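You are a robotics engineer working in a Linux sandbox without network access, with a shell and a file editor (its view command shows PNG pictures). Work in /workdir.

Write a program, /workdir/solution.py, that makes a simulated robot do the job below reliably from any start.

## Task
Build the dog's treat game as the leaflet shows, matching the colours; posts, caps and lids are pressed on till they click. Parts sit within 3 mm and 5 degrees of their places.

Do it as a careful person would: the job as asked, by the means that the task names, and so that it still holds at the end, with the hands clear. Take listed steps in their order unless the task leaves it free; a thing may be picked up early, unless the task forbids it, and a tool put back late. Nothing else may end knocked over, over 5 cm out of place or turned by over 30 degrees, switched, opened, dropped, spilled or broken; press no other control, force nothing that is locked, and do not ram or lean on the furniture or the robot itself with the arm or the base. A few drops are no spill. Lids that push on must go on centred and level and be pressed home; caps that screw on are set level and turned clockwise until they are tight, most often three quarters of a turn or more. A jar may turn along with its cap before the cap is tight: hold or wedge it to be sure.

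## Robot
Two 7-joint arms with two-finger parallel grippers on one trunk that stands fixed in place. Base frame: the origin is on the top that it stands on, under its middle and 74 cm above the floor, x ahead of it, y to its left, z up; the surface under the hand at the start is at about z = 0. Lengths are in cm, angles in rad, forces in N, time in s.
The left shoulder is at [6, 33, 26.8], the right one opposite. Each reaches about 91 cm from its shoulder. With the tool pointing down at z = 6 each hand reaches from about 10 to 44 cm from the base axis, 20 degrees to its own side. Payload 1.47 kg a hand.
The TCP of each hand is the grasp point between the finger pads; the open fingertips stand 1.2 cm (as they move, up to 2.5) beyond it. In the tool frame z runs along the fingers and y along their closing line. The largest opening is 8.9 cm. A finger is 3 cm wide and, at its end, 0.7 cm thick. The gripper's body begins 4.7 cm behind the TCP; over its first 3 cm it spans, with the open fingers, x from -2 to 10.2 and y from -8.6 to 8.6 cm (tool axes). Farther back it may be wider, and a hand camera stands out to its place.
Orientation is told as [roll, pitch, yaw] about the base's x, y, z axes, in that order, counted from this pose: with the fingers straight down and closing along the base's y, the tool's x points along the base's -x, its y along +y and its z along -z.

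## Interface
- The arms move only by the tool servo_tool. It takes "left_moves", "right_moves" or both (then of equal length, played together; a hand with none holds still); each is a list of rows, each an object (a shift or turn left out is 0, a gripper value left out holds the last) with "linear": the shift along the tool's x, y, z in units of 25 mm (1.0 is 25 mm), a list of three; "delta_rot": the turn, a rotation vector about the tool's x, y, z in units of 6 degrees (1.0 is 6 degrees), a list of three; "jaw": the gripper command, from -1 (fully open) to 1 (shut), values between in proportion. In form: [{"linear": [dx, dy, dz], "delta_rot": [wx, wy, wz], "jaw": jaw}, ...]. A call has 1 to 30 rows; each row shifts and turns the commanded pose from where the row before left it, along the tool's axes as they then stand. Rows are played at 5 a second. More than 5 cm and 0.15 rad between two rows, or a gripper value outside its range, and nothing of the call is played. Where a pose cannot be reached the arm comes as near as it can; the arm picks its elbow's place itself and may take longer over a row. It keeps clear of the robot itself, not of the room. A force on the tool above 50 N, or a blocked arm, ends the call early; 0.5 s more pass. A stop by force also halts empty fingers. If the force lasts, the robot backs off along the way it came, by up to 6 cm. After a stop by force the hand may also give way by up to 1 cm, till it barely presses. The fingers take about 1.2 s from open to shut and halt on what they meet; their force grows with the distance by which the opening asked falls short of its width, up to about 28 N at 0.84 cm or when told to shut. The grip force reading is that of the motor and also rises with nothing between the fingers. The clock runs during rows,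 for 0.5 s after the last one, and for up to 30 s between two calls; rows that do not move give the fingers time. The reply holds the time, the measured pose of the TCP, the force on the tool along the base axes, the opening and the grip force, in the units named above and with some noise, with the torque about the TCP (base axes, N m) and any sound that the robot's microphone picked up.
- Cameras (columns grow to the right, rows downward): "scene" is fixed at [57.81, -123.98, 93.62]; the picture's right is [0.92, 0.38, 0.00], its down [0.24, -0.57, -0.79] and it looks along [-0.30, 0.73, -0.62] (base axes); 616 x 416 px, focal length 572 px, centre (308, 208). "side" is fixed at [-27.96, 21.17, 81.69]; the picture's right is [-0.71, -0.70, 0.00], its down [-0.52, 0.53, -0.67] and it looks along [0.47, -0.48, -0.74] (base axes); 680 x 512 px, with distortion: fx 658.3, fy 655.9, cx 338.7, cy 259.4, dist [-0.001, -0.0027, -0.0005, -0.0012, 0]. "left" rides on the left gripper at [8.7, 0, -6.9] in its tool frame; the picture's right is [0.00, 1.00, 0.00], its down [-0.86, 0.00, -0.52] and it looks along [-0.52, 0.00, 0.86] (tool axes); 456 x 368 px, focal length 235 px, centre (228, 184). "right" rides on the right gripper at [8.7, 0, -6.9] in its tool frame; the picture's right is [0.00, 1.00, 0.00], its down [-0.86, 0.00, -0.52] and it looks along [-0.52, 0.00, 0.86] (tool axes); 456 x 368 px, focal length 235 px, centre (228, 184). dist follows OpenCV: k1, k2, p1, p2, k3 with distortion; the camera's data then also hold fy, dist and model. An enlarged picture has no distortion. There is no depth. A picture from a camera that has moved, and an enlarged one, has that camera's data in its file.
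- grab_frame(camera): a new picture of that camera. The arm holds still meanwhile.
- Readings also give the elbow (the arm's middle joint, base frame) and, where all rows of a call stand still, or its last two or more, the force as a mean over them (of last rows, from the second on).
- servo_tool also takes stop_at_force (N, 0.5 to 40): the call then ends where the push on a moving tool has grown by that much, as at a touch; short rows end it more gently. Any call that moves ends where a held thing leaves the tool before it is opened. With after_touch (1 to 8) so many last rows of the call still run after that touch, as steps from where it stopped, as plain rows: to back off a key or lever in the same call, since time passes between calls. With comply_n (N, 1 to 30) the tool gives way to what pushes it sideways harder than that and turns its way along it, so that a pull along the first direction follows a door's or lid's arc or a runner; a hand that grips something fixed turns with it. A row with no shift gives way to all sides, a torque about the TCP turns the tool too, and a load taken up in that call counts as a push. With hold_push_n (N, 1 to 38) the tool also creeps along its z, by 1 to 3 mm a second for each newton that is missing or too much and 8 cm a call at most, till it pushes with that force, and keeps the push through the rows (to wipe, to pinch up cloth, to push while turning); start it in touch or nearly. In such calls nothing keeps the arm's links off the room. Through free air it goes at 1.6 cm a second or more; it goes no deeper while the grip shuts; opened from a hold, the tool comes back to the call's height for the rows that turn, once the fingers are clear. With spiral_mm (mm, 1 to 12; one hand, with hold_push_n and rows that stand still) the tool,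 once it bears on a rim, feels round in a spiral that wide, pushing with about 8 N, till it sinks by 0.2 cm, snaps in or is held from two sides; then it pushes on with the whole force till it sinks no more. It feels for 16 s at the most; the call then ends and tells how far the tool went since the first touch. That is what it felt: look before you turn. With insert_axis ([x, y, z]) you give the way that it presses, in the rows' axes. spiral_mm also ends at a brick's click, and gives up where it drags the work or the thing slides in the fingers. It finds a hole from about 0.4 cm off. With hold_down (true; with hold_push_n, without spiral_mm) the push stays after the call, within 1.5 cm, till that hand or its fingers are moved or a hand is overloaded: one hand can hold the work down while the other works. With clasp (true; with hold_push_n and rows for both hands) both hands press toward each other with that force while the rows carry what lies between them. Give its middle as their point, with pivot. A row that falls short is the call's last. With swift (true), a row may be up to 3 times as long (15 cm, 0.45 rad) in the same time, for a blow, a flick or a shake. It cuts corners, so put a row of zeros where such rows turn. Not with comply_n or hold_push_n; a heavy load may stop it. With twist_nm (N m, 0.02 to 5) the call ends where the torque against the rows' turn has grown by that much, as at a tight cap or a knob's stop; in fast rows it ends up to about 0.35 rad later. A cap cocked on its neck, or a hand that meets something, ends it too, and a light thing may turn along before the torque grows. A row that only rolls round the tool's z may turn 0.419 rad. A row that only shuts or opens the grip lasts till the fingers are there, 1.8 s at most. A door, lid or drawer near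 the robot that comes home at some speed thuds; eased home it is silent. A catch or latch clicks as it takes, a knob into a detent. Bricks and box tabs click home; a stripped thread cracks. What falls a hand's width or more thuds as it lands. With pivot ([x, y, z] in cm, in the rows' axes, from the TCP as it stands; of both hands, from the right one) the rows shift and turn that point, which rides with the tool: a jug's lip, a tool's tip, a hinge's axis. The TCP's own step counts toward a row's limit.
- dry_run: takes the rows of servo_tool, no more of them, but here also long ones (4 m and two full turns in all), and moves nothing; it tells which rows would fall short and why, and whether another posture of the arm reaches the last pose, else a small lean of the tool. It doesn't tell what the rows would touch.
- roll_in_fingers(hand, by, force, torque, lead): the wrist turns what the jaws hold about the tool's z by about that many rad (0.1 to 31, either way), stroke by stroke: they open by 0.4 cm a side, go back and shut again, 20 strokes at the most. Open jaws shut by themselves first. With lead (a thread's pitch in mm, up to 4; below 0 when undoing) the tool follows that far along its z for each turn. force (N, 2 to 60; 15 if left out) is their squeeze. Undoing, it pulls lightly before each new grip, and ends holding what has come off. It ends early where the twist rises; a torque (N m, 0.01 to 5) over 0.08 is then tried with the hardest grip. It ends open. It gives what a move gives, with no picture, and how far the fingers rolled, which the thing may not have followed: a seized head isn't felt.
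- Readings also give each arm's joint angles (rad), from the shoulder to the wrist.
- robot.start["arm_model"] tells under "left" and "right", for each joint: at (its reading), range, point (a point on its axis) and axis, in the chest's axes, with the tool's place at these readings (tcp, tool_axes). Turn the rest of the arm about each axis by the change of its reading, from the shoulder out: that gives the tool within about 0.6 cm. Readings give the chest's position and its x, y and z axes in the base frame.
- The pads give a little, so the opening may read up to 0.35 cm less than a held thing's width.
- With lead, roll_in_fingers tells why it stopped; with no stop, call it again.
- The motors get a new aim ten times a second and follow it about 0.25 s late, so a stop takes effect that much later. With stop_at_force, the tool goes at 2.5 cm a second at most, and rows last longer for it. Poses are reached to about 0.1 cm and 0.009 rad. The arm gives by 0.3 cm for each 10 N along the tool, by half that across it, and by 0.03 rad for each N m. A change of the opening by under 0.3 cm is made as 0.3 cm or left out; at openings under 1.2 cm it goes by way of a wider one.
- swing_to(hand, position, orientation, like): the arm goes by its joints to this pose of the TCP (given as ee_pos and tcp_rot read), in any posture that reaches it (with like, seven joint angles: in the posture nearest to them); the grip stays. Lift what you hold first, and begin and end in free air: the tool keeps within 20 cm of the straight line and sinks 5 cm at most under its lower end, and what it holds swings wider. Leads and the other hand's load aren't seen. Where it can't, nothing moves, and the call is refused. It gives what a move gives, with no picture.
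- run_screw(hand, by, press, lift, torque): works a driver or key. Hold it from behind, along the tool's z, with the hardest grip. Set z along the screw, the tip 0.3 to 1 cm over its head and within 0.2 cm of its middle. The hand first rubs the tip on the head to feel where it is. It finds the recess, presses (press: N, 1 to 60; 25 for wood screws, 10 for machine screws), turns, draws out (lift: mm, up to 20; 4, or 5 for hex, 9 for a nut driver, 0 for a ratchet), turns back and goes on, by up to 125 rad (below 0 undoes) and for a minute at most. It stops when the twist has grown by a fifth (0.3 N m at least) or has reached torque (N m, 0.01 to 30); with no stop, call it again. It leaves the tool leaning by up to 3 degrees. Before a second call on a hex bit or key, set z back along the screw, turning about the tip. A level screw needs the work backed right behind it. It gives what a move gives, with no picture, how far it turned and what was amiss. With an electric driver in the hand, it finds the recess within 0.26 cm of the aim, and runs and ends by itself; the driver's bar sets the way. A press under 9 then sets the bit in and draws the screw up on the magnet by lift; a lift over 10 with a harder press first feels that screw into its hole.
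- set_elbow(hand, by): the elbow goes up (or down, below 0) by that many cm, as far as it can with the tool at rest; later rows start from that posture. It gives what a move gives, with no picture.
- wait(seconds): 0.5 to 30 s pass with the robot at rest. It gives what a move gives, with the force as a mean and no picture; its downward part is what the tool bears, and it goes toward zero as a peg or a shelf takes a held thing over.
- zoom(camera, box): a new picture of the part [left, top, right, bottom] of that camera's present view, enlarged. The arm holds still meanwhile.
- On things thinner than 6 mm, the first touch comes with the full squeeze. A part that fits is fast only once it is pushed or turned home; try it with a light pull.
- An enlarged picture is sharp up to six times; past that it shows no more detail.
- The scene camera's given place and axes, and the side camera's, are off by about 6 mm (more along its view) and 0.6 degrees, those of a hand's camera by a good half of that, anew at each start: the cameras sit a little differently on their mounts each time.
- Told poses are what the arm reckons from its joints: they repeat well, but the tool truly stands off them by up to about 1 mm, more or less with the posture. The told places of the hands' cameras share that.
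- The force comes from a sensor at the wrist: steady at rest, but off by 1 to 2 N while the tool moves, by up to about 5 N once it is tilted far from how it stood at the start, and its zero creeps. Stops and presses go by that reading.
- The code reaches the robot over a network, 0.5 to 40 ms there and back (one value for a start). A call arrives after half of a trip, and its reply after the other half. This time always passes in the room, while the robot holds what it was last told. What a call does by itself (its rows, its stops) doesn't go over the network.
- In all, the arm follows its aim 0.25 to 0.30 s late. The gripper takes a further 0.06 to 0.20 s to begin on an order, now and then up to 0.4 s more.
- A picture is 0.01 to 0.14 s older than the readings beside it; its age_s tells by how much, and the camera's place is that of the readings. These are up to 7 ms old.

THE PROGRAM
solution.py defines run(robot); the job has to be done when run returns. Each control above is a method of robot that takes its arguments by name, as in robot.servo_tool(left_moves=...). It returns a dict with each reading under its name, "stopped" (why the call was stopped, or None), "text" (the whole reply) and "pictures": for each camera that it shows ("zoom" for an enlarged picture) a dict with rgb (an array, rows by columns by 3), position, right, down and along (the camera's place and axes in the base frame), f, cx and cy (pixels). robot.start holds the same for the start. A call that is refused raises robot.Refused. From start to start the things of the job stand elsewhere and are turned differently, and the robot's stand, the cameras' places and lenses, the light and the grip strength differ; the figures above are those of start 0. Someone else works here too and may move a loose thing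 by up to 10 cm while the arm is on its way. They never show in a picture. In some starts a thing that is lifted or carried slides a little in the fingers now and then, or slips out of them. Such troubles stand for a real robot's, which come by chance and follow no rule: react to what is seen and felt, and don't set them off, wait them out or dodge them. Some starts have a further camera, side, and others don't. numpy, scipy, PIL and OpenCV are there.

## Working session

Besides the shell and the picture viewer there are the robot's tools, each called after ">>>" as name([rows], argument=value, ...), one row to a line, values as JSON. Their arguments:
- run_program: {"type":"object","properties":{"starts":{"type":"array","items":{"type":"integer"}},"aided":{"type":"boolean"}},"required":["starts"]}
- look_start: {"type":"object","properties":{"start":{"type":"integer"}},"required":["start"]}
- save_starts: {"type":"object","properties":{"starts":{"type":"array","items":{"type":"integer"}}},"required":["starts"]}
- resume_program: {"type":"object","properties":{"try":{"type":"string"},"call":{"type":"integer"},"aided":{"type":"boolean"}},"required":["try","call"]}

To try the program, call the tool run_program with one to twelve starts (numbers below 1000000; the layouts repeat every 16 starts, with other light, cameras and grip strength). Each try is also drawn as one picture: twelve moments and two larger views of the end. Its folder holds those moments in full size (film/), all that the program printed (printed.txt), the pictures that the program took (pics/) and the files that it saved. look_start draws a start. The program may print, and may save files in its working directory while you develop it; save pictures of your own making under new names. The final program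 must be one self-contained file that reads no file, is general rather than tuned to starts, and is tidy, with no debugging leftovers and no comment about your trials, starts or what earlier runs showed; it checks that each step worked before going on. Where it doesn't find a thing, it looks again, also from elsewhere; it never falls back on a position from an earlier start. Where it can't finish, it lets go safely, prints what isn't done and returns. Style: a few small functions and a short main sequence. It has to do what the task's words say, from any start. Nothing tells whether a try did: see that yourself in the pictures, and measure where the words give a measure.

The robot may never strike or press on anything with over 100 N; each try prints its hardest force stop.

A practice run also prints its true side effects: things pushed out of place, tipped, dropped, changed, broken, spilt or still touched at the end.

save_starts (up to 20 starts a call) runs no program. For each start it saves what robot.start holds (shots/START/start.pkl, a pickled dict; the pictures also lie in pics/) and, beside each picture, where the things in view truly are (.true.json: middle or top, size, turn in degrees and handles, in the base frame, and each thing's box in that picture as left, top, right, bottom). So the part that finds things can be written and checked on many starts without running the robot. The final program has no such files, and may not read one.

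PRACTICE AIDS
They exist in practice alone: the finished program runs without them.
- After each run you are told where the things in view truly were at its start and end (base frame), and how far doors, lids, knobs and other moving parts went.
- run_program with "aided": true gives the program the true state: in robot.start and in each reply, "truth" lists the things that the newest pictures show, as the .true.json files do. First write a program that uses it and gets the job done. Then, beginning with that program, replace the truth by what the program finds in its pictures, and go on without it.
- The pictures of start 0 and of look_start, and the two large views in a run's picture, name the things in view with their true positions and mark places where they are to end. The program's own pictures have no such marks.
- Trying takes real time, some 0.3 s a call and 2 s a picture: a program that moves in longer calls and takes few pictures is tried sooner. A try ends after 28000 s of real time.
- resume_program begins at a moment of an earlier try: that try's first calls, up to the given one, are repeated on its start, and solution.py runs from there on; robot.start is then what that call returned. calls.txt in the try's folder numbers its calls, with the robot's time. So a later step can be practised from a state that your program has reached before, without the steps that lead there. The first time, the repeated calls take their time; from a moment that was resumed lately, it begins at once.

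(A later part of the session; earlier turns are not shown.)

```bash
cd /workdir; cat dev/debug.py dev/x3.py dev/build.py dev/brief.sh dev/sub.py dev/lib.py dev/t4.py; ls runs | tail -20; ls runs/017_start9
```

```text
# ---- debugging
np.set_printoptions(precision=2,suppress=True,linewidth=200)
_L={'n':0,'t':0,'truth':[],'pic':0}
def log(*a):
    with open('log.txt','a') as f: f.write(' '.join(f'{x:.2f}' if isinstance(x,(float,np.floating)) else str(x) for x in a)+'\n')
def log_reply(arm,r):
    _L['t']=r['time_s']; _L['truth']=r.get('truth') or _L['truth']
    extra=[l for l in r['text'].split('\n') if not l.startswith(('left','right','chest','time_s','truth','stopped')) and l.strip()]
    h=arm.side
    with open('moves.txt','a') as f: f.write(f"t={r['time_s']} {h} p={r[h+'_ee_pos']} F={r[h+'_force']} gap={r[h+'_finger_gap']} q={r[h+'_joint angles']} el={r[h+'_elbow']} {(r['stopped'] or '')[:200]} {extra}\n")
    if (r['stopped'] and 'as much as was asked' not in r['stopped']) or any('heard' in e for e in extra): log('   !',f"t={r['time_s']}",(r['stopped'] or '')[:110],[e[:80] for e in extra if 'heard' in e])
def log_fit(bench,thing,views,share,*Ts):
    _L['pic']+=1
    log(f"fit#{_L['pic']} t={_L['t']}",thing,share,thing.centre(),np.degrees(heading_of(thing.pose[:,0])),*[f"{T[:3,3]}{np.degrees(turn_of(T if T[2,2]>0 else turn(x=np.pi)@T))}" for T in Ts])
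    if thing.name!='board' and _L['truth'] and len(views)==3:
        t=min(_L['truth'],key=lambda t:norm(thing.centre()-t['centre'])); log('    truth',t['name'],thing.centre()-t['centre'],t['tilt'],round(np.degrees(np.arccos(np.clip(thing.pose[2,2],-1,1)))))
    v=views[-1]; im=np.clip(v.rgb,0,255).astype(np.uint8)[...,::-1].copy()
    for c,P,n in v.outline(thing,bench.others(thing)):
        for u in v.project(moved(thing.pose,P)): cv2.circle(im,tuple(int(k) for k in np.round(u)),1,(255,0,255),-1)
    cv2.imwrite(f"fit{_L['pic']:03d}.jpg",im)
# practice only: opens the fingers in mid-carry
CHANCE=0.4
_carry=carry; _done=set(); _rng=[None]
def carry(bench,part,goal):
    if _rng[0] is None: _rng[0]=np.random.default_rng(int(abs(bench.robot.start['pictures']['scene']['position'][0])*1000)+SEED)
    rng=_rng[0]; arm=bench.arm
    if id(part) not in _done:
        _done.add(id(part))
        if rng.random()<CHANCE:
            poses=arm.arc(arm.pose,goal,17+norm(moved(arm.held,part.corners),axis=1).max())
            rows=rows_along([arm.pose,*poses],3.5,0.13)
            n=int(rng.integers(0,len(rows))); rows=(rows+[{}]*3)[:n+2]; rows[n]=dict(rows[n],jaw=float(1-2*(arm.gap+1.5)/8.9))
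            arm.held=None; arm.play(rows); arm.call('wait',seconds=0.5); arm.grip(0)
            log('DROP',part,n,arm.pose[:3,3]); part.pose=pose(arm.pose[:3,3]*(1,1,0))
            raise Trouble('test drop')
    _carry(bench,part,goal)
SEED=0
import sys,glob
s=''.join(open(f).read() for f in sorted(glob.glob('/workdir/src/*.py')))
if 'final' in sys.argv: s=''.join(l for l in s.splitlines(True) if not l.rstrip().endswith('#D'))
else: s+=open('/workdir/dev/debug.py').read()
for f in sys.argv[1:]:
    if f.endswith('.py'): s+='\n\n'+open(f).read()
open('/workdir/solution.py','w').write(s); compile(s,'solution.py','exec'); print(len(s.splitlines()),'lines')
#!/bin/bash
# brief.sh run [starts]: the story of each try in a few lines
r=$1; shift
for d in $( [ $# -gt 0 ] && for s in "$@"; do echo runs/${r}_start$s; done || ls -d runs/${r}_start* ); do
echo "## $d  $(grep -c '=====' $d/log.txt) parts  $(tail -1 $d/calls.txt)"
grep -E "DROP|TROUBLE|truth|False \[|out of place|no reach|   ! " $d/log.txt | grep -v "heard: snap" | grep -v "t=[0-9.]*  \['heard: thud" | sed -E 's/stopped in row [0-9]+ //; s/; the commanded.*//; s/ +/ /g' | cut -c1-150 | uniq
grep -A3 Traceback $d/printed.txt >/dev/null && tail -4 $d/printed.txt
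done
def sub(f,*pairs):
    f='/workdir/src/'+f
    s=open(f).read()
    for a,b in pairs:
        assert s.count(a)==1,(f,a,s.count(a))
        s=s.replace(a,b)
    open(f,'w').write(s)
def between(f,a,b,new):
    f='/workdir/src/'+f
    s=open(f).read(); i=s.index(a); j=s.index(b,i) if b else len(s)
    open(f,'w').write(s[:i]+new+s[j:])
import sys,os,glob,json,time
sys.path.insert(0,'/workdir/dev')
from util import load, truth
exec(''.join(open(f).read() for f in sorted(glob.glob('/workdir/src/*.py'))))
np.set_printoptions(precision=2,suppress=True,linewidth=160)
def yaw_of(T): return np.degrees(np.arctan2(T[1,0],T[0,0]))
def draw(view,things,sc=2,others=()):
    im=cv2.resize(np.clip(view.rgb,0,255).astype(np.uint8)[...,::-1],None,fx=sc,fy=sc,interpolation=cv2.INTER_CUBIC).copy()
    things=[t for t in things if t.pose is not None]
    for t in things:
        for c,P,n in view.outline(t,[o for o in [*things,*others] if o is not t]):
            for u in view.project(moved(t.pose,P)): cv2.circle(im,tuple(np.round((u+0.5)*sc-0.5).astype(int)),1 if sc>1.5 else 0,(255,0,255),-1)
    return im
def tile(ims,cols,out='dev/a.png'):
    H=max(i.shape[0] for i in ims);W=max(i.shape[1] for i in ims)
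    M=np.zeros(((len(ims)+cols-1)//cols*H,cols*W,3),np.uint8)
    for k,i in enumerate(ims): M[k//cols*H:k//cols*H+i.shape[0],k%cols*W:k%cols*W+i.shape[1]]=i
    cv2.imwrite(out,M)
exec(open('/workdir/dev/lib.py').read())
def log(*a):
    global last; last=a
class R:
    class Refused(Exception): pass
Arm.read=lambda s,r:None; Arm.reaches=lambda s,p:True; Arm.arc=lambda *a:[]; Arm.park=lambda s,c:setattr(s,'parked',True)
R.start=None
class Free:
    free=np.ones((3,3),np.float32)
    def project(s,p): return np.ones((len(p),2))
for s in map(int,sys.argv[1:]):
    t0=time.time(); b=Bench(R); b.overviews=[Free()]; b.arms[0].parked=True
    for a in b.arms: a.pose=np.eye(4)
    tr=truth(s)
    def P(q): return pose([*q['centre'][:2],0],(0,0,np.radians(q['yaw'])))
    b.board.pose=P([t for t in tr if 'board' in t['name']][0])
    for p in b.parts:
        q=[t for t in tr if t['name'].replace('post cap','cap').replace('treat ','')==str(p)][0]; tr.remove(q); p.pose=P(q)
    out=[]
    for p in b.parts:
        try:
            pl=plan_move(b,p); pl.arm.parked=False
            if last[3]>2.5 or pl.arm.side=='left': out.append(f"{p.name}{p.colour[0]}/{pl.arm.side[0]}:{last[3]:.0f}(t{np.arccos(-pl.grasp[2,2]):.2f},w{last[6][3]:.1f})")
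        except Trouble as t: out.append(f'{p}:FAIL')
        p.base=b.board; p.pose=b.seat(p)
    print(s,*out,f'{time.time()-t0:.0f}s')
014_start10
014_start14
014_start2
014_start3
014_start5
014_start6
014_start7
014_start8
014_start9
015_start14
016_start1
016_start14
016_start5
016_start9
017_start0
017_start12
017_start14
017_start3
017_start7
017_start9
calls.txt
film
film.png
fit001.jpg
fit002.jpg
fit003.jpg
fit004.jpg
fit005.jpg
fit006.jpg
fit007.jpg
fit008.jpg
fit009.jpg
fit010.jpg
log.txt
moves.txt
pics
printed.txt
solution.py
```

```bash
cd /workdir; for s in 9 12 7 14 3; do echo "#### $s"; grep -n -E "TROUBLE|=====|plan |no reach|DROP" runs/017_start$s/log.txt | cut -c1-200 | tail -22; done
```

```text
#### 9
31:===== red post
32:plan red post right 4.19 True [33.53  1.45 11.43 -0.01 -0.    0.  ] [31.21  0.68 12.34  1.31 -0.    0.  ]
43:plan red post right 3.92 True [33.43  1.45 11.36  0.01  0.    0.  ] [31.21  0.68 12.34  1.31 -0.    0.  ]
45:DROP red post 2 [10.03  0.27 25.74]
46:TROUBLE red post test drop
50:TROUBLE red post the right hand fell short of its aim
54:TROUBLE red post the right hand fell short of its aim
58:TROUBLE red post the right hand fell short of its aim
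62:TROUBLE red post the right hand fell short of its aim
66:TROUBLE red post the right hand fell short of its aim
70:TROUBLE red post the right hand fell short of its aim
74:TROUBLE red post the right hand fell short of its aim
#### 12
97:no reach right 12.51 [57.45  1.28  2.92 -0.08  0.02  0.3 ] [55.    1.44 11.04 -0.   -0.   -1.27]
98:no reach right 12.54 [57.45  1.28  2.92 -0.08  0.02  0.3 ] [55.    1.44 11.05 -0.   -0.   -1.27]
99:plan yellow post right 14.34 False [57.45  1.28  2.92 -0.08  0.02  0.3 ] [55.   -0.96 11.04 -0.   -0.   -1.27]
100:TROUBLE yellow post the right hand fell short of its aim
110:no reach right 12.46 [57.49  1.28  2.92 -0.08  0.02  0.3 ] [55.    1.44 11.05 -0.   -0.   -1.27]
111:no reach right 12.47 [57.49  1.28  2.92 -0.08  0.02  0.3 ] [55.    1.44 11.05 -0.   -0.   -1.27]
112:plan yellow post right 14.29 False [57.49  1.28  2.92 -0.08  0.02  0.3 ] [55.   -0.96 11.05 -0.   -0.   -1.27]
113:TROUBLE yellow post the right hand fell short of its aim
123:no reach right 12.48 [57.47  1.28  2.92 -0.08  0.02  0.3 ] [55.    1.44 11.05 -0.   -0.   -1.27]
124:no reach right 12.50 [57.47  1.28  2.92 -0.08  0.02  0.3 ] [55.    1.44 11.05 -0.   -0.   -1.27]
125:plan yellow post right 14.32 False [57.47  1.28  2.92 -0.08  0.02  0.3 ] [55.   -0.96 11.05  0.   -0.   -1.27]
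126:TROUBLE yellow post the right hand fell short of its aim
136:no reach right 12.49 [57.45  1.28  2.92 -0.08  0.02  0.3 ] [55.    1.44 11.04 -0.   -0.   -1.27]
137:no reach right 12.53 [57.45  1.28  2.92 -0.08  0.02  0.3 ] [55.    1.44 11.05 -0.   -0.   -1.27]
138:plan yellow post right 14.33 False [57.45  1.28  2.92 -0.08  0.02  0.3 ] [55.   -0.96 11.04 -0.   -0.   -1.27]
139:TROUBLE yellow post the right hand fell short of its aim
149:plan yellow post right 12.47 False [57.47  1.28  2.92 -0.08  0.02  0.3 ] [55.    1.44 11.05 -0.   -0.   -1.27]
150:TROUBLE yellow post the right hand fell short of its aim
160:no reach right 12.47 [57.45  1.28  2.92 -0.08  0.02  0.3 ] [55.    1.44 11.04 -0.   -0.   -1.27]
161:no reach right 12.50 [57.45  1.28  2.92 -0.08  0.02  0.3 ] [55.    1.44 11.05 -0.   -0.   -1.27]
162:plan yellow post right 14.30 False [57.45  1.28  2.92 -0.08  0.02  0.3 ] [55.   -0.96 11.04 -0.   -0.   -1.27]
163:TROUBLE yellow post the right hand fell short of its aim
#### 7
230:plan red cap right 11.98 False [52.68  1.28  2.89 -0.   -0.    0.52] [49.    1.28  2.7  -0.   -0.   -1.01]
234:plan red cap right 0.95 True [49.95  1.28  2.64 -0.   -0.    0.  ] [30.72  0.63 14.25  0.71 -0.    0.  ]
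241:plan red cap right 0.79 True [49.82  1.28  2.56  0.   -0.   -0.  ] [30.72  0.63 14.25  0.71 -0.    0.  ]
255:===== yellow cap
256:plan yellow cap right 1.09 True [44.53  0.65  2.63 -0.29  0.   -0.  ] [24.23  0.37 14.3   0.97 -0.    0.  ]
263:plan yellow cap right 1.15 True [44.5   0.65  2.59 -0.3   0.   -0.  ] [24.23  0.37 14.3   0.97 -0.    0.  ]
265:TROUBLE yellow cap it is not where it was
275:plan yellow cap right 1.08 True [44.61  0.83  2.69 -0.45  0.01 -0.  ] [24.22  0.37 14.26  0.97  0.01 -0.01]
286:plan yellow cap right 1.07 True [44.58  0.83  2.6  -0.46  0.01 -0.  ] [24.22  0.37 14.26  0.97  0.01 -0.01]
289:DROP yellow cap 3 [36.   -0.07 20.79]
290:TROUBLE yellow cap test drop
300:plan yellow cap right 33.54 False [48.03  0.86  2.95 -0.45 -0.27 -0.53] [49.    1.28  2.98 -0.   -0.   -0.6 ]
309:plan yellow cap right 33.86 False [48.06  0.87  2.88 -0.47 -0.28 -0.53] [49.    1.28  2.98 -0.   -0.   -0.6 ]
313:plan yellow cap right 11.86 False [51.11  1.28  2.99 -0.    0.01  0.52] [49.    1.28  2.65 -0.   -0.   -1.05]
320:plan yellow cap right 14.06 False [47.31  1.28  2.6  -0.    0.   -1.05] [36.    1.44  3.02  0.   -0.    0.52]
327:plan yellow cap right 14.12 False [47.34  1.28  2.52  0.01  0.01 -1.05] [36.    1.44  3.03  0.   -0.    0.52]
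331:TROUBLE yellow cap the right hand fell short of its aim
335:TROUBLE yellow cap the right hand fell short of its aim
339:TROUBLE yellow cap the right hand fell short of its aim
343:TROUBLE yellow cap the right hand fell short of its aim
347:TROUBLE yellow cap the right hand fell short of its aim
351:TROUBLE yellow cap the right hand fell short of its aim
#### 14
63:no reach right 26.82 [36.3   1.09  2.78  1.3  -0.15  0.03] [42.    1.6   2.79  0.   -0.    0.15]
64:plan red post right 27.25 False [36.24  1.08  2.76  1.31 -0.   -0.01] [55.    0.64  2.75 -0.   -0.   -0.  ]
73:no reach right 25.00 [36.37  1.08  2.88  1.31 -0.   -0.01] [42.    1.6   2.74 -0.   -0.   -0.  ]
74:no reach right 25.32 [36.37  1.08  2.88  1.31 -0.   -0.01] [49.    1.6   2.74 -0.   -0.   -0.  ]
75:no reach right 25.33 [36.37  1.08  2.88 -1.83 -0.   -0.01] [42.    1.6   2.74  0.   -0.    0.  ]
76:no reach right 25.65 [36.37  1.08  2.88 -1.83 -0.   -0.01] [49.    1.6   2.74  0.   -0.    0.  ]
77:no reach right 26.26 [36.43  1.09  2.9   1.3  -0.15  0.03] [42.    1.6   2.79  0.   -0.    0.15]
78:plan red post right 26.66 False [36.37  1.08  2.88  1.31 -0.   -0.01] [55.    0.64  2.74 -0.   -0.   -0.  ]
82:plan red post left 13.08 False [54.97 -0.66  2.95 -1.84  0.29 -0.09] [55.   -0.64 11.01 -0.   -0.   -1.29]
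83:TROUBLE red post the left hand fell short of its aim
93:plan red post left 10.20 False [54.71 -0.66  2.99 -1.84  0.28 -0.11] [55.   -0.64 11.07 -0.   -0.   -1.26]
94:TROUBLE red post the left hand fell short of its aim
104:plan red post left 10.14 False [54.73 -0.66  2.98 -1.84  0.28 -0.1 ] [55.   -0.64 11.07 -0.   -0.   -1.26]
105:TROUBLE red post the left hand fell short of its aim
115:plan red post left 10.17 False [54.75 -0.66  2.98 -1.84  0.28 -0.11] [55.   -0.64 11.07 -0.   -0.   -1.26]
116:TROUBLE red post the left hand fell short of its aim
126:plan red post left 10.14 False [54.79 -0.66  2.97 -1.84  0.28 -0.1 ] [55.   -0.64 11.06 -0.   -0.   -1.26]
127:TROUBLE red post the left hand fell short of its aim
137:plan red post left 10.28 False [54.76 -0.66  3.44 -1.84  0.28 -0.11] [55.   -0.64 11.05 -0.   -0.   -1.27]
138:TROUBLE red post the left hand fell short of its aim
148:plan red post left 10.23 False [54.73 -0.66  3.   -1.84  0.28 -0.11] [55.   -0.64 11.07 -0.   -0.   -1.26]
149:TROUBLE red post the left hand fell short of its aim
#### 3
248:no reach left 20.73 [43.4  -1.44  2.87  0.01 -0.    0.3 ] [55.   -1.44 11.06 -0.   -0.   -1.27]
249:plan blue post left 22.78 False [43.4  -1.44  2.87  0.01 -0.    0.3 ] [55.   -1.28 11.06 -0.   -0.   -1.26]
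260:no reach left 10.78 [43.77 -1.44  2.88  0.01 -0.    0.52] [49.   -1.6  11.44 -0.   -0.   -1.04]
261:no reach left 10.96 [43.77 -1.44  2.88  0.01 -0.    0.52] [49.   -1.6  11.44 -0.   -0.   -1.05]
262:no reach left 11.99 [43.77 -1.44  2.88  0.01 -0.    0.52] [49.   -1.44 11.44 -0.   -0.   -1.04]
263:no reach left 17.62 [43.41 -1.44  2.79  0.01 -0.    0.3 ] [55.   -1.44 11.08 -0.   -0.   -1.26]
264:no reach left 17.81 [43.41 -1.44  2.79  0.01 -0.    0.3 ] [55.   -1.44 11.08 -0.   -0.   -1.27]
265:plan blue post left 19.84 False [43.41 -1.44  2.79  0.01 -0.    0.3 ] [55.   -1.28 11.08 -0.   -0.   -1.26]
269:plan blue post left 3.41 True [56.32 -1.28 11.43  1.57  0.   -0.  ] [48.38 -0.91 12.26 -0.63  0.    0.  ]
278:plan blue post left 3.32 True [56.21 -1.28 11.34  1.57  0.    0.  ] [48.38 -0.91 12.26 -0.63  0.    0.  ]
294:===== tube
295:plan tube left 0.40 True [25.67 -0.89 10.14  0.49  0.    0.  ] [58.01 -0.7  14.21  0.74  0.   -0.  ]
304:plan tube left 0.40 True [25.69 -0.89 10.12  0.5   0.    0.  ] [58.01 -0.7  14.21  0.74  0.   -0.  ]
307:DROP tube 9 [31.8   5.37 27.26]
308:TROUBLE tube test drop
320:TROUBLE tube no hand can move it
332:TROUBLE tube no hand can move it
344:TROUBLE tube no hand can move it
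356:TROUBLE tube no hand can move it
368:TROUBLE tube no hand can move it
380:TROUBLE tube no hand can move it
392:TROUBLE tube no hand can move it
```

```bash
cd /workdir; tail -12 runs/017_start9/moves.txt | cut -c1-420; echo; tail -8 runs/017_start12/moves.txt | cut -c1-420; echo; tail -14 runs/017_start14/moves.txt | cut -c1-420; echo; tail -6 runs/017_start7/moves.txt | cut -c1-420
```

```text
t=247.6 right p=[22.91, -2.0, 36.18] F=[-0.4, -0.7, -0.1] gap=0.0 q=[1.07, -0.407, 0.003, 2.053, -0.003, 1.504, 0.003] el=[2.7, -38.9, 55.81]  []
t=251.4 right p=[-0.77, 1.57, 36.06] F=[0.0, -0.5, 0.4] gap=0.0 q=[1.408, -0.429, 0.269, 2.058, 0.117, 1.511, -0.122] el=[3.39, -40.3, 55.6]  []
t=253.4 right p=[-0.8, 1.57, 36.06] F=[-0.2, -0.4, 0.0] gap=0.0 q=[1.408, -0.429, 0.269, 2.058, 0.117, 1.511, -0.12] el=[3.39, -40.3, 55.6]  []
t=254.2 right p=[-0.8, 1.57, 36.06] F=[-0.1, -0.4, 0.2] gap=0.0 q=[1.408, -0.429, 0.269, 2.058, 0.117, 1.511, -0.12] el=[3.39, -40.3, 55.6]  []
t=255.0 right p=[-0.8, 1.57, 36.06] F=[-0.3, -0.4, 0.1] gap=0.0 q=[1.408, -0.429, 0.269, 2.058, 0.117, 1.511, -0.12] el=[3.39, -40.3, 55.6]  []
t=259.2 right p=[39.67, -20.23, 36.04] F=[-0.1, -0.7, 0.0] gap=0.0 q=[0.775, -0.433, -0.318, 2.058, -0.131, 1.484, 0.131] el=[1.61, -39.62, 55.48]  []
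t=260.3 right p=[39.66, -20.2, 36.05] F=[0.0, -0.5, -0.2] gap=0.0 q=[0.775, -0.433, -0.318, 2.058, -0.131, 1.484, 0.131] el=[1.61, -39.62, 55.48]  []
t=264.7 right p=[0.59, 1.35, 35.91] F=[0.1, -0.9, 0.3] gap=0.0 q=[1.374, -0.419, 0.274, 2.047, 0.105, 1.541, -0.11] el=[3.2, -39.9, 55.6]  []
t=265.9 right p=[0.64, 1.35, 35.9] F=[-0.1, -0.8, 0.2] gap=0.0 q=[1.374, -0.419, 0.272, 2.047, 0.105, 1.541, -0.11] el=[3.2, -39.9, 55.6]  []
t=270.1 right p=[22.85, -2.06, 35.97] F=[-0.2, -0.8, -0.1] gap=0.0 q=[1.082, -0.401, -0.005, 2.053, -0.005, 1.511, 0.005] el=[2.9, -38.91, 55.8]  []
t=271.2 right p=[22.82, -2.05, 35.97] F=[-0.2, -0.9, 0.2] gap=0.0 q=[1.082, -0.401, -0.005, 2.053, -0.005, 1.511, 0.005] el=[2.9, -38.91, 55.8]  []
t=274.9 right p=[-0.76, 1.58, 36.09] F=[0.2, -0.8, 0.0] gap=0.0 q=[1.386, -0.431, 0.291, 2.056, 0.115, 1.513, -0.115] el=[3.07, -40.3, 55.49]  []

t=379.7 right p=[17.36, 7.88, 36.02] F=[0.3, 0.1, 0.4] gap=0.0 q=[0.377, -0.642, 0.684, 2.194, 0.527, 1.154, -0.412] el=[-8.5, -35.21, 52.71]  []
t=380.8 right p=[17.39, 7.86, 36.02] F=[0.2, 0.1, 0.4] gap=0.0 q=[0.375, -0.642, 0.682, 2.194, 0.529, 1.155, -0.412] el=[-8.5, -35.21, 52.71]  []
t=385.1 right p=[31.75, 3.07, 35.97] F=[0.1, 0.1, 0.6] gap=0.0 q=[0.182, -0.583, 0.599, 2.248, 0.49, 0.979, -0.374] el=[-6.79, -32.29, 53.71]  []
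t=386.2 right p=[31.75, 3.07, 35.97] F=[0.2, 0.1, 0.4] gap=0.0 q=[0.182, -0.583, 0.599, 2.248, 0.49, 0.979, -0.375] el=[-6.79, -32.29, 53.71]  []
t=390.6 right p=[3.53, 11.34, 35.98] F=[0.3, 0.1, 0.4] gap=0.0 q=[0.597, -0.703, 0.763, 2.225, 0.681, 1.075, -0.513] el=[-9.3, -39.01, 51.6]  []
t=391.7 right p=[3.57, 11.35, 35.97] F=[0.3, 0.1, 0.4] gap=0.0 q=[0.597, -0.703, 0.763, 2.225, 0.681, 1.075, -0.513] el=[-9.3, -39.01, 51.6]  []
t=396.6 right p=[3.57, 11.35, 35.97] F=[0.4, 0.2, 0.4] gap=4.99 q=[0.597, -0.703, 0.763, 2.225, 0.681, 1.075, -0.513] el=[-9.3, -39.01, 51.6]  []
t=398.0 right p=[9.48, 16.9, 34.51] F=[-0.3, 0.3, 0.5] gap=4.99 q=[0.168, -0.244, 1.192, 1.834, 0.278, 1.227, -0.175] el=[0.09, -29.11, 55.7]  []

t=428.7 left p=[25.44, -34.28, 19.92] F=[0.6, -0.2, -0.1] gap=0.0 q=[1.316, 1.091, -0.113, 0.447, 0.099, 1.604, -1.52] el=[13.7, 5.71, 35.72]  []
t=429.5 left p=[25.44, -34.28, 19.9] F=[0.5, -0.3, 0.0] gap=0.0 q=[1.316, 1.093, -0.113, 0.447, 0.101, 1.604, -1.52] el=[13.7, 5.71, 35.72]  []
t=434.5 left p=[20.89, -16.94, 35.99] F=[-0.1, -0.1, -0.5] gap=0.0 q=[1.503, -0.215, -0.202, 2.061, -0.068, 0.817, 0.051] el=[7.01, 34.28, 56.5]  []
t=435.6 left p=[20.9, -16.92, 35.94] F=[-0.1, 0.1, -0.6] gap=0.0 q=[1.503, -0.215, -0.202, 2.063, -0.068, 0.817, 0.049] el=[7.01, 34.28, 56.5]  []
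t=440.1 left p=[49.7, 10.29, 35.96] F=[-0.3, -0.1, -0.7] gap=0.0 q=[1.082, -0.354, -0.52, 2.138, -0.278, 0.86, 0.206] el=[5.61, 39.39, 55.9]  []
t=441.2 left p=[49.69, 10.26, 35.95] F=[-0.3, -0.1, -0.6] gap=0.0 q=[1.082, -0.353, -0.52, 2.138, -0.278, 0.86, 0.208] el=[5.61, 39.39, 55.9]  []
t=445.2 left p=[35.74, -4.13, 36.07] F=[-0.4, 0.2, -0.8] gap=0.0 q=[1.293, -0.384, -0.339, 2.19, -0.201, 0.855, 0.152] el=[5.9, 39.62, 55.8]  []
t=446.4 left p=[35.77, -4.12, 36.08] F=[-0.4, 0.1, -0.8] gap=0.0 q=[1.293, -0.384, -0.34, 2.189, -0.201, 0.855, 0.152] el=[5.9, 39.62, 55.8]  []
t=450.7 left p=[52.06, 20.86, 35.87] F=[-0.1, 0.1, -0.7] gap=0.0 q=[0.953, -0.431, -0.585, 2.173, -0.349, 0.895, 0.258] el=[3.61, 41.4, 55.3]  []
t=451.8 left p=[52.05, 20.82, 35.86] F=[0.0, 0.1, -0.7] gap=0.0 q=[0.953, -0.429, -0.585, 2.173, -0.349, 0.895, 0.258] el=[3.61, 41.4, 55.3]  []
t=456.2 left p=[52.05, 20.82, 35.86] F=[-0.1, 0.1, -0.6] gap=0.0 q=[0.953, -0.429, -0.585, 2.173, -0.349, 0.895, 0.258] el=[3.61, 41.4, 55.3]  []
t=462.6 left p=[25.89, -18.48, 21.0] F=[0.4, -0.2, 0.4] gap=0.0 q=[1.497, 0.302, -0.337, 1.728, 0.106, 1.131, -1.569] el=[8.68, 19.7, 53.3]  []
t=463.7 left p=[25.87, -18.46, 21.01] F=[0.3, -0.2, 0.1] gap=0.0 q=[1.499, 0.3, -0.337, 1.728, 0.105, 1.131, -1.569] el=[8.68, 19.7, 53.3]  []
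t=467.3 left p=[25.5, -34.42, 19.23] F=[0.4, 0.0, -0.3] gap=0.0 q=[1.33, 1.122, -0.182, 0.412, 0.159, 1.611, -1.531] el=[13.8, 5.39, 34.8]  []

t=902.4 right p=[36.61, -17.04, 35.87] F=[0.8, -0.1, 0.5] gap=0.0 q=[1.435, -0.579, -0.681, 2.042, -0.337, 1.607, 0.363] el=[7.6, -46.02, 53.6]  []
t=907.0 right p=[11.2, 5.89, 36.01] F=[1.1, -0.2, 0.4] gap=0.0 q=[1.902, -0.461, -0.36, 2.115, -0.183, 1.299, 0.162] el=[10.58, -40.5, 55.19]  []
t=908.1 right p=[11.22, 5.87, 36.0] F=[0.9, -0.3, 0.3] gap=0.0 q=[1.902, -0.461, -0.36, 2.117, -0.183, 1.299, 0.162] el=[10.61, -40.59, 55.2]  []
t=912.0 right p=[24.9, 0.54, 36.04] F=[0.9, -0.2, 0.0] gap=0.0 q=[1.698, -0.501, -0.482, 2.107, -0.26, 1.349, 0.232] el=[9.7, -42.6, 54.72]  []
t=913.1 right p=[24.88, 0.56, 36.03] F=[0.9, -0.2, 0.1] gap=0.0 q=[1.698, -0.501, -0.482, 2.107, -0.26, 1.349, 0.232] el=[9.7, -42.6, 54.72]  []
t=917.3 right p=[-2.44, 4.67, 36.04] F=[1.1, -0.2, 0.6] gap=0.0 q=[2.044, -0.435, -0.197, 2.11, -0.093, 1.319, 0.08] el=[10.4, -39.39, 55.51]  []
```

View /workdir/runs/017_start9/film.png

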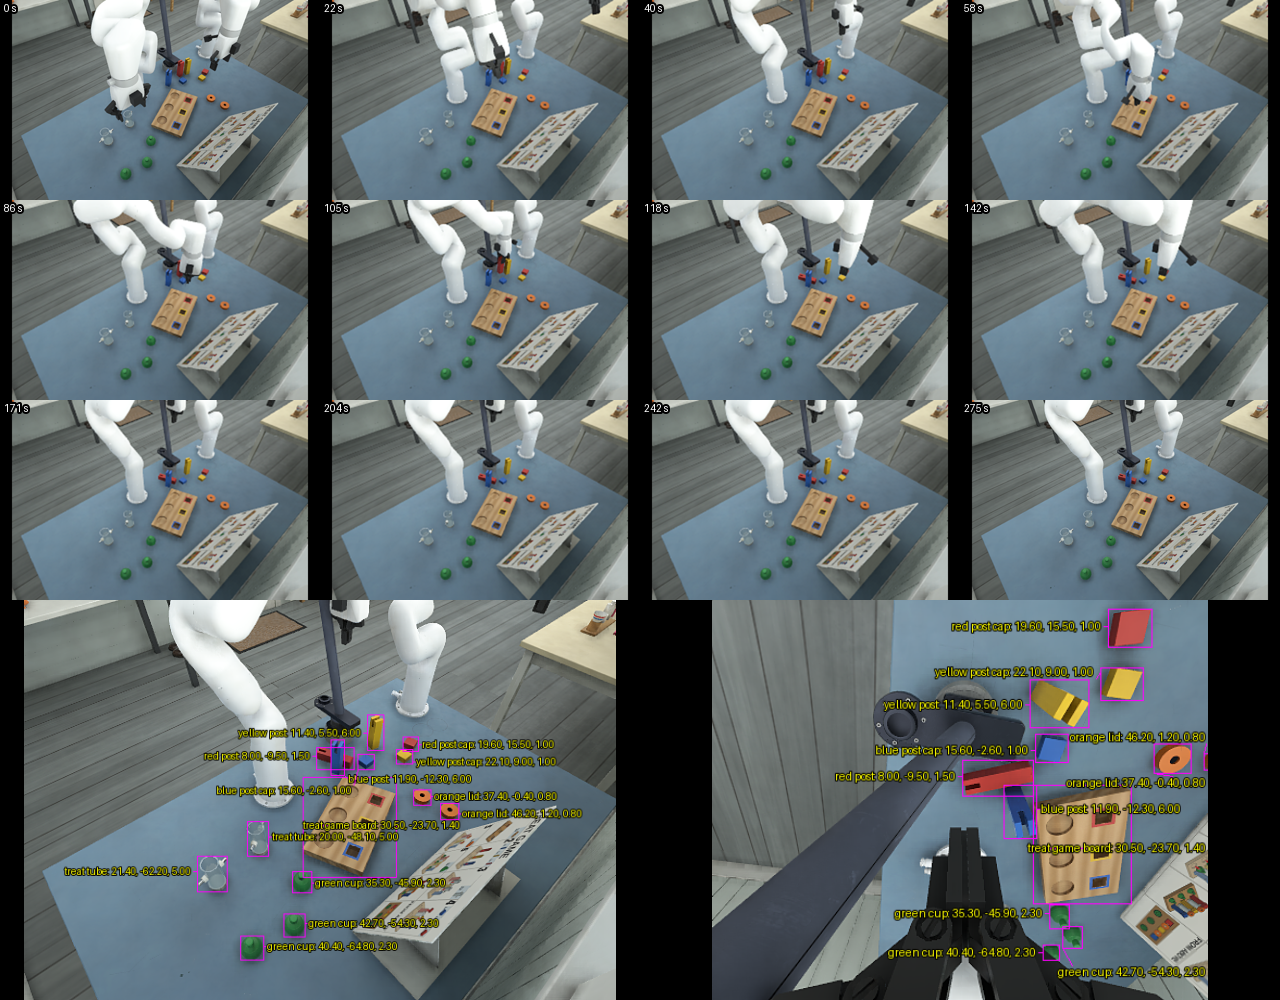

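```bash
cd /workdir; sed -n 286,332p runs/017_start7/log.txt | cut -c1-220; cat dev/mont.py
```

```text
plan yellow cap right 1.07 True [44.58  0.83  2.6  -0.46  0.01 -0.  ] [24.22  0.37 14.26  0.97  0.01 -0.01]
last look 0.99 0.04
   ! t=678.2  ['heard: thud']
DROP yellow cap 3 [36.   -0.07 20.79]
TROUBLE yellow cap test drop
fit#51 t=690.5 board 0.91 [ 24.68 -23.28   1.4 ] -103.27
   search yellow cap 0.21
   search yellow cap 0.55
   search yellow cap 0.33
   search yellow cap 0.82
orient yellow cap [0. 0. 0. 0.]
fit#52 t=705.2 yellow cap 0.94 [37.53  3.68  1.88] 113.38 [36.61  3.28  1.88][55.98 86.31 85.64]
    truth yellow post cap [-0.07 -0.12 -0.02] 90 90
error yellow cap [ 29.19  -2.31 -10.72] [86.45 29.22 28.15]
plan yellow cap right 33.54 False [48.03  0.86  2.95 -0.45 -0.27 -0.53] [49.    1.28  2.98 -0.   -0.   -0.6 ]
   search yellow cap 0.25
find yellow cap 0.89 [37.49  3.7   1.87]
   search orange lid 0.50
find orange lid 0.95 [33.27 10.5   0.87]
   search orange lid 0.00
find orange lid 0.28 [43.42  2.06  0.99]
orient yellow cap [0. 0. 0. 0.]
fit#53 t=715.2 yellow cap 0.59 [37.52  3.71  1.84] 112.63
plan yellow cap right 33.86 False [48.06  0.87  2.88 -0.47 -0.28 -0.53] [49.    1.28  2.98 -0.   -0.   -0.6 ]
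last look 1.00 0.07
carry 20.80
set down [-0.02  0.03 -0.08] [ 1.14  0.4   0.18  2.6   0.15 -0.46 -0.16]
plan yellow cap right 11.86 False [51.11  1.28  2.99 -0.    0.01  0.52] [49.    1.28  2.65 -0.   -0.   -1.05]
   search yellow cap 0.62
find yellow cap 0.99 [20.1  14.24  1.82]
   search orange lid 0.59
find orange lid 1.00 [33.33 10.71  0.85]
orient yellow cap [0.   0.   0.17 0.16]
fit#54 t=752.3 yellow cap 0.99 [20.12 14.28  1.83] 163.42
plan yellow cap right 14.06 False [47.31  1.28  2.6  -0.    0.   -1.05] [36.    1.44  3.02  0.   -0.    0.52]
   search yellow cap 0.58
find yellow cap 1.00 [20.12 14.36  1.74]
   search orange lid 0.52
find orange lid 0.96 [33.23 10.4   0.83]
orient yellow cap [ 0.    0.   -0.02 -0.02]
fit#55 t=762.6 yellow cap 1.00 [20.11 14.31  1.76] 163.85
plan yellow cap right 14.12 False [47.34  1.28  2.52  0.01  0.01 -1.05] [36.    1.44  3.03  0.   -0.    0.52]
last look 1.00 0.05
carry 33
set down [0.08 0.01 0.02] [ 1.86  0.42 -0.44  2.15  0.18  1.14 -0.14]
TROUBLE yellow cap the right hand fell short of its aim
fit#56 t=806.0 board 0.91 [ 24.69 -23.32   1.39] -103.23
import cv2,sys,numpy as np
# usage: mont.py out cols scale files...
out,cols,sc=sys.argv[1],int(sys.argv[2]),float(sys.argv[3])
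ims=[]
for f in sys.argv[4:]:
    i=cv2.imread(f)
    i=cv2.resize(i,None,fx=sc,fy=sc,interpolation=cv2.INTER_CUBIC if sc>1 else cv2.INTER_AREA)
    cv2.putText(i,f.split('/')[-1][:-4],(3,14),0,0.5,(0,255,255),1)
    ims.append(i)
H=max(i.shape[0] for i in ims);W=max(i.shape[1] for i in ims)
rows=(len(ims)+cols-1)//cols
M=np.zeros((rows*H,cols*W,3),np.uint8)
for k,i in enumerate(ims):
    M[k//cols*H:k//cols*H+i.shape[0],k%cols*W:k%cols*W+i.shape[1]]=i
cv2.imwrite(out,M)
```

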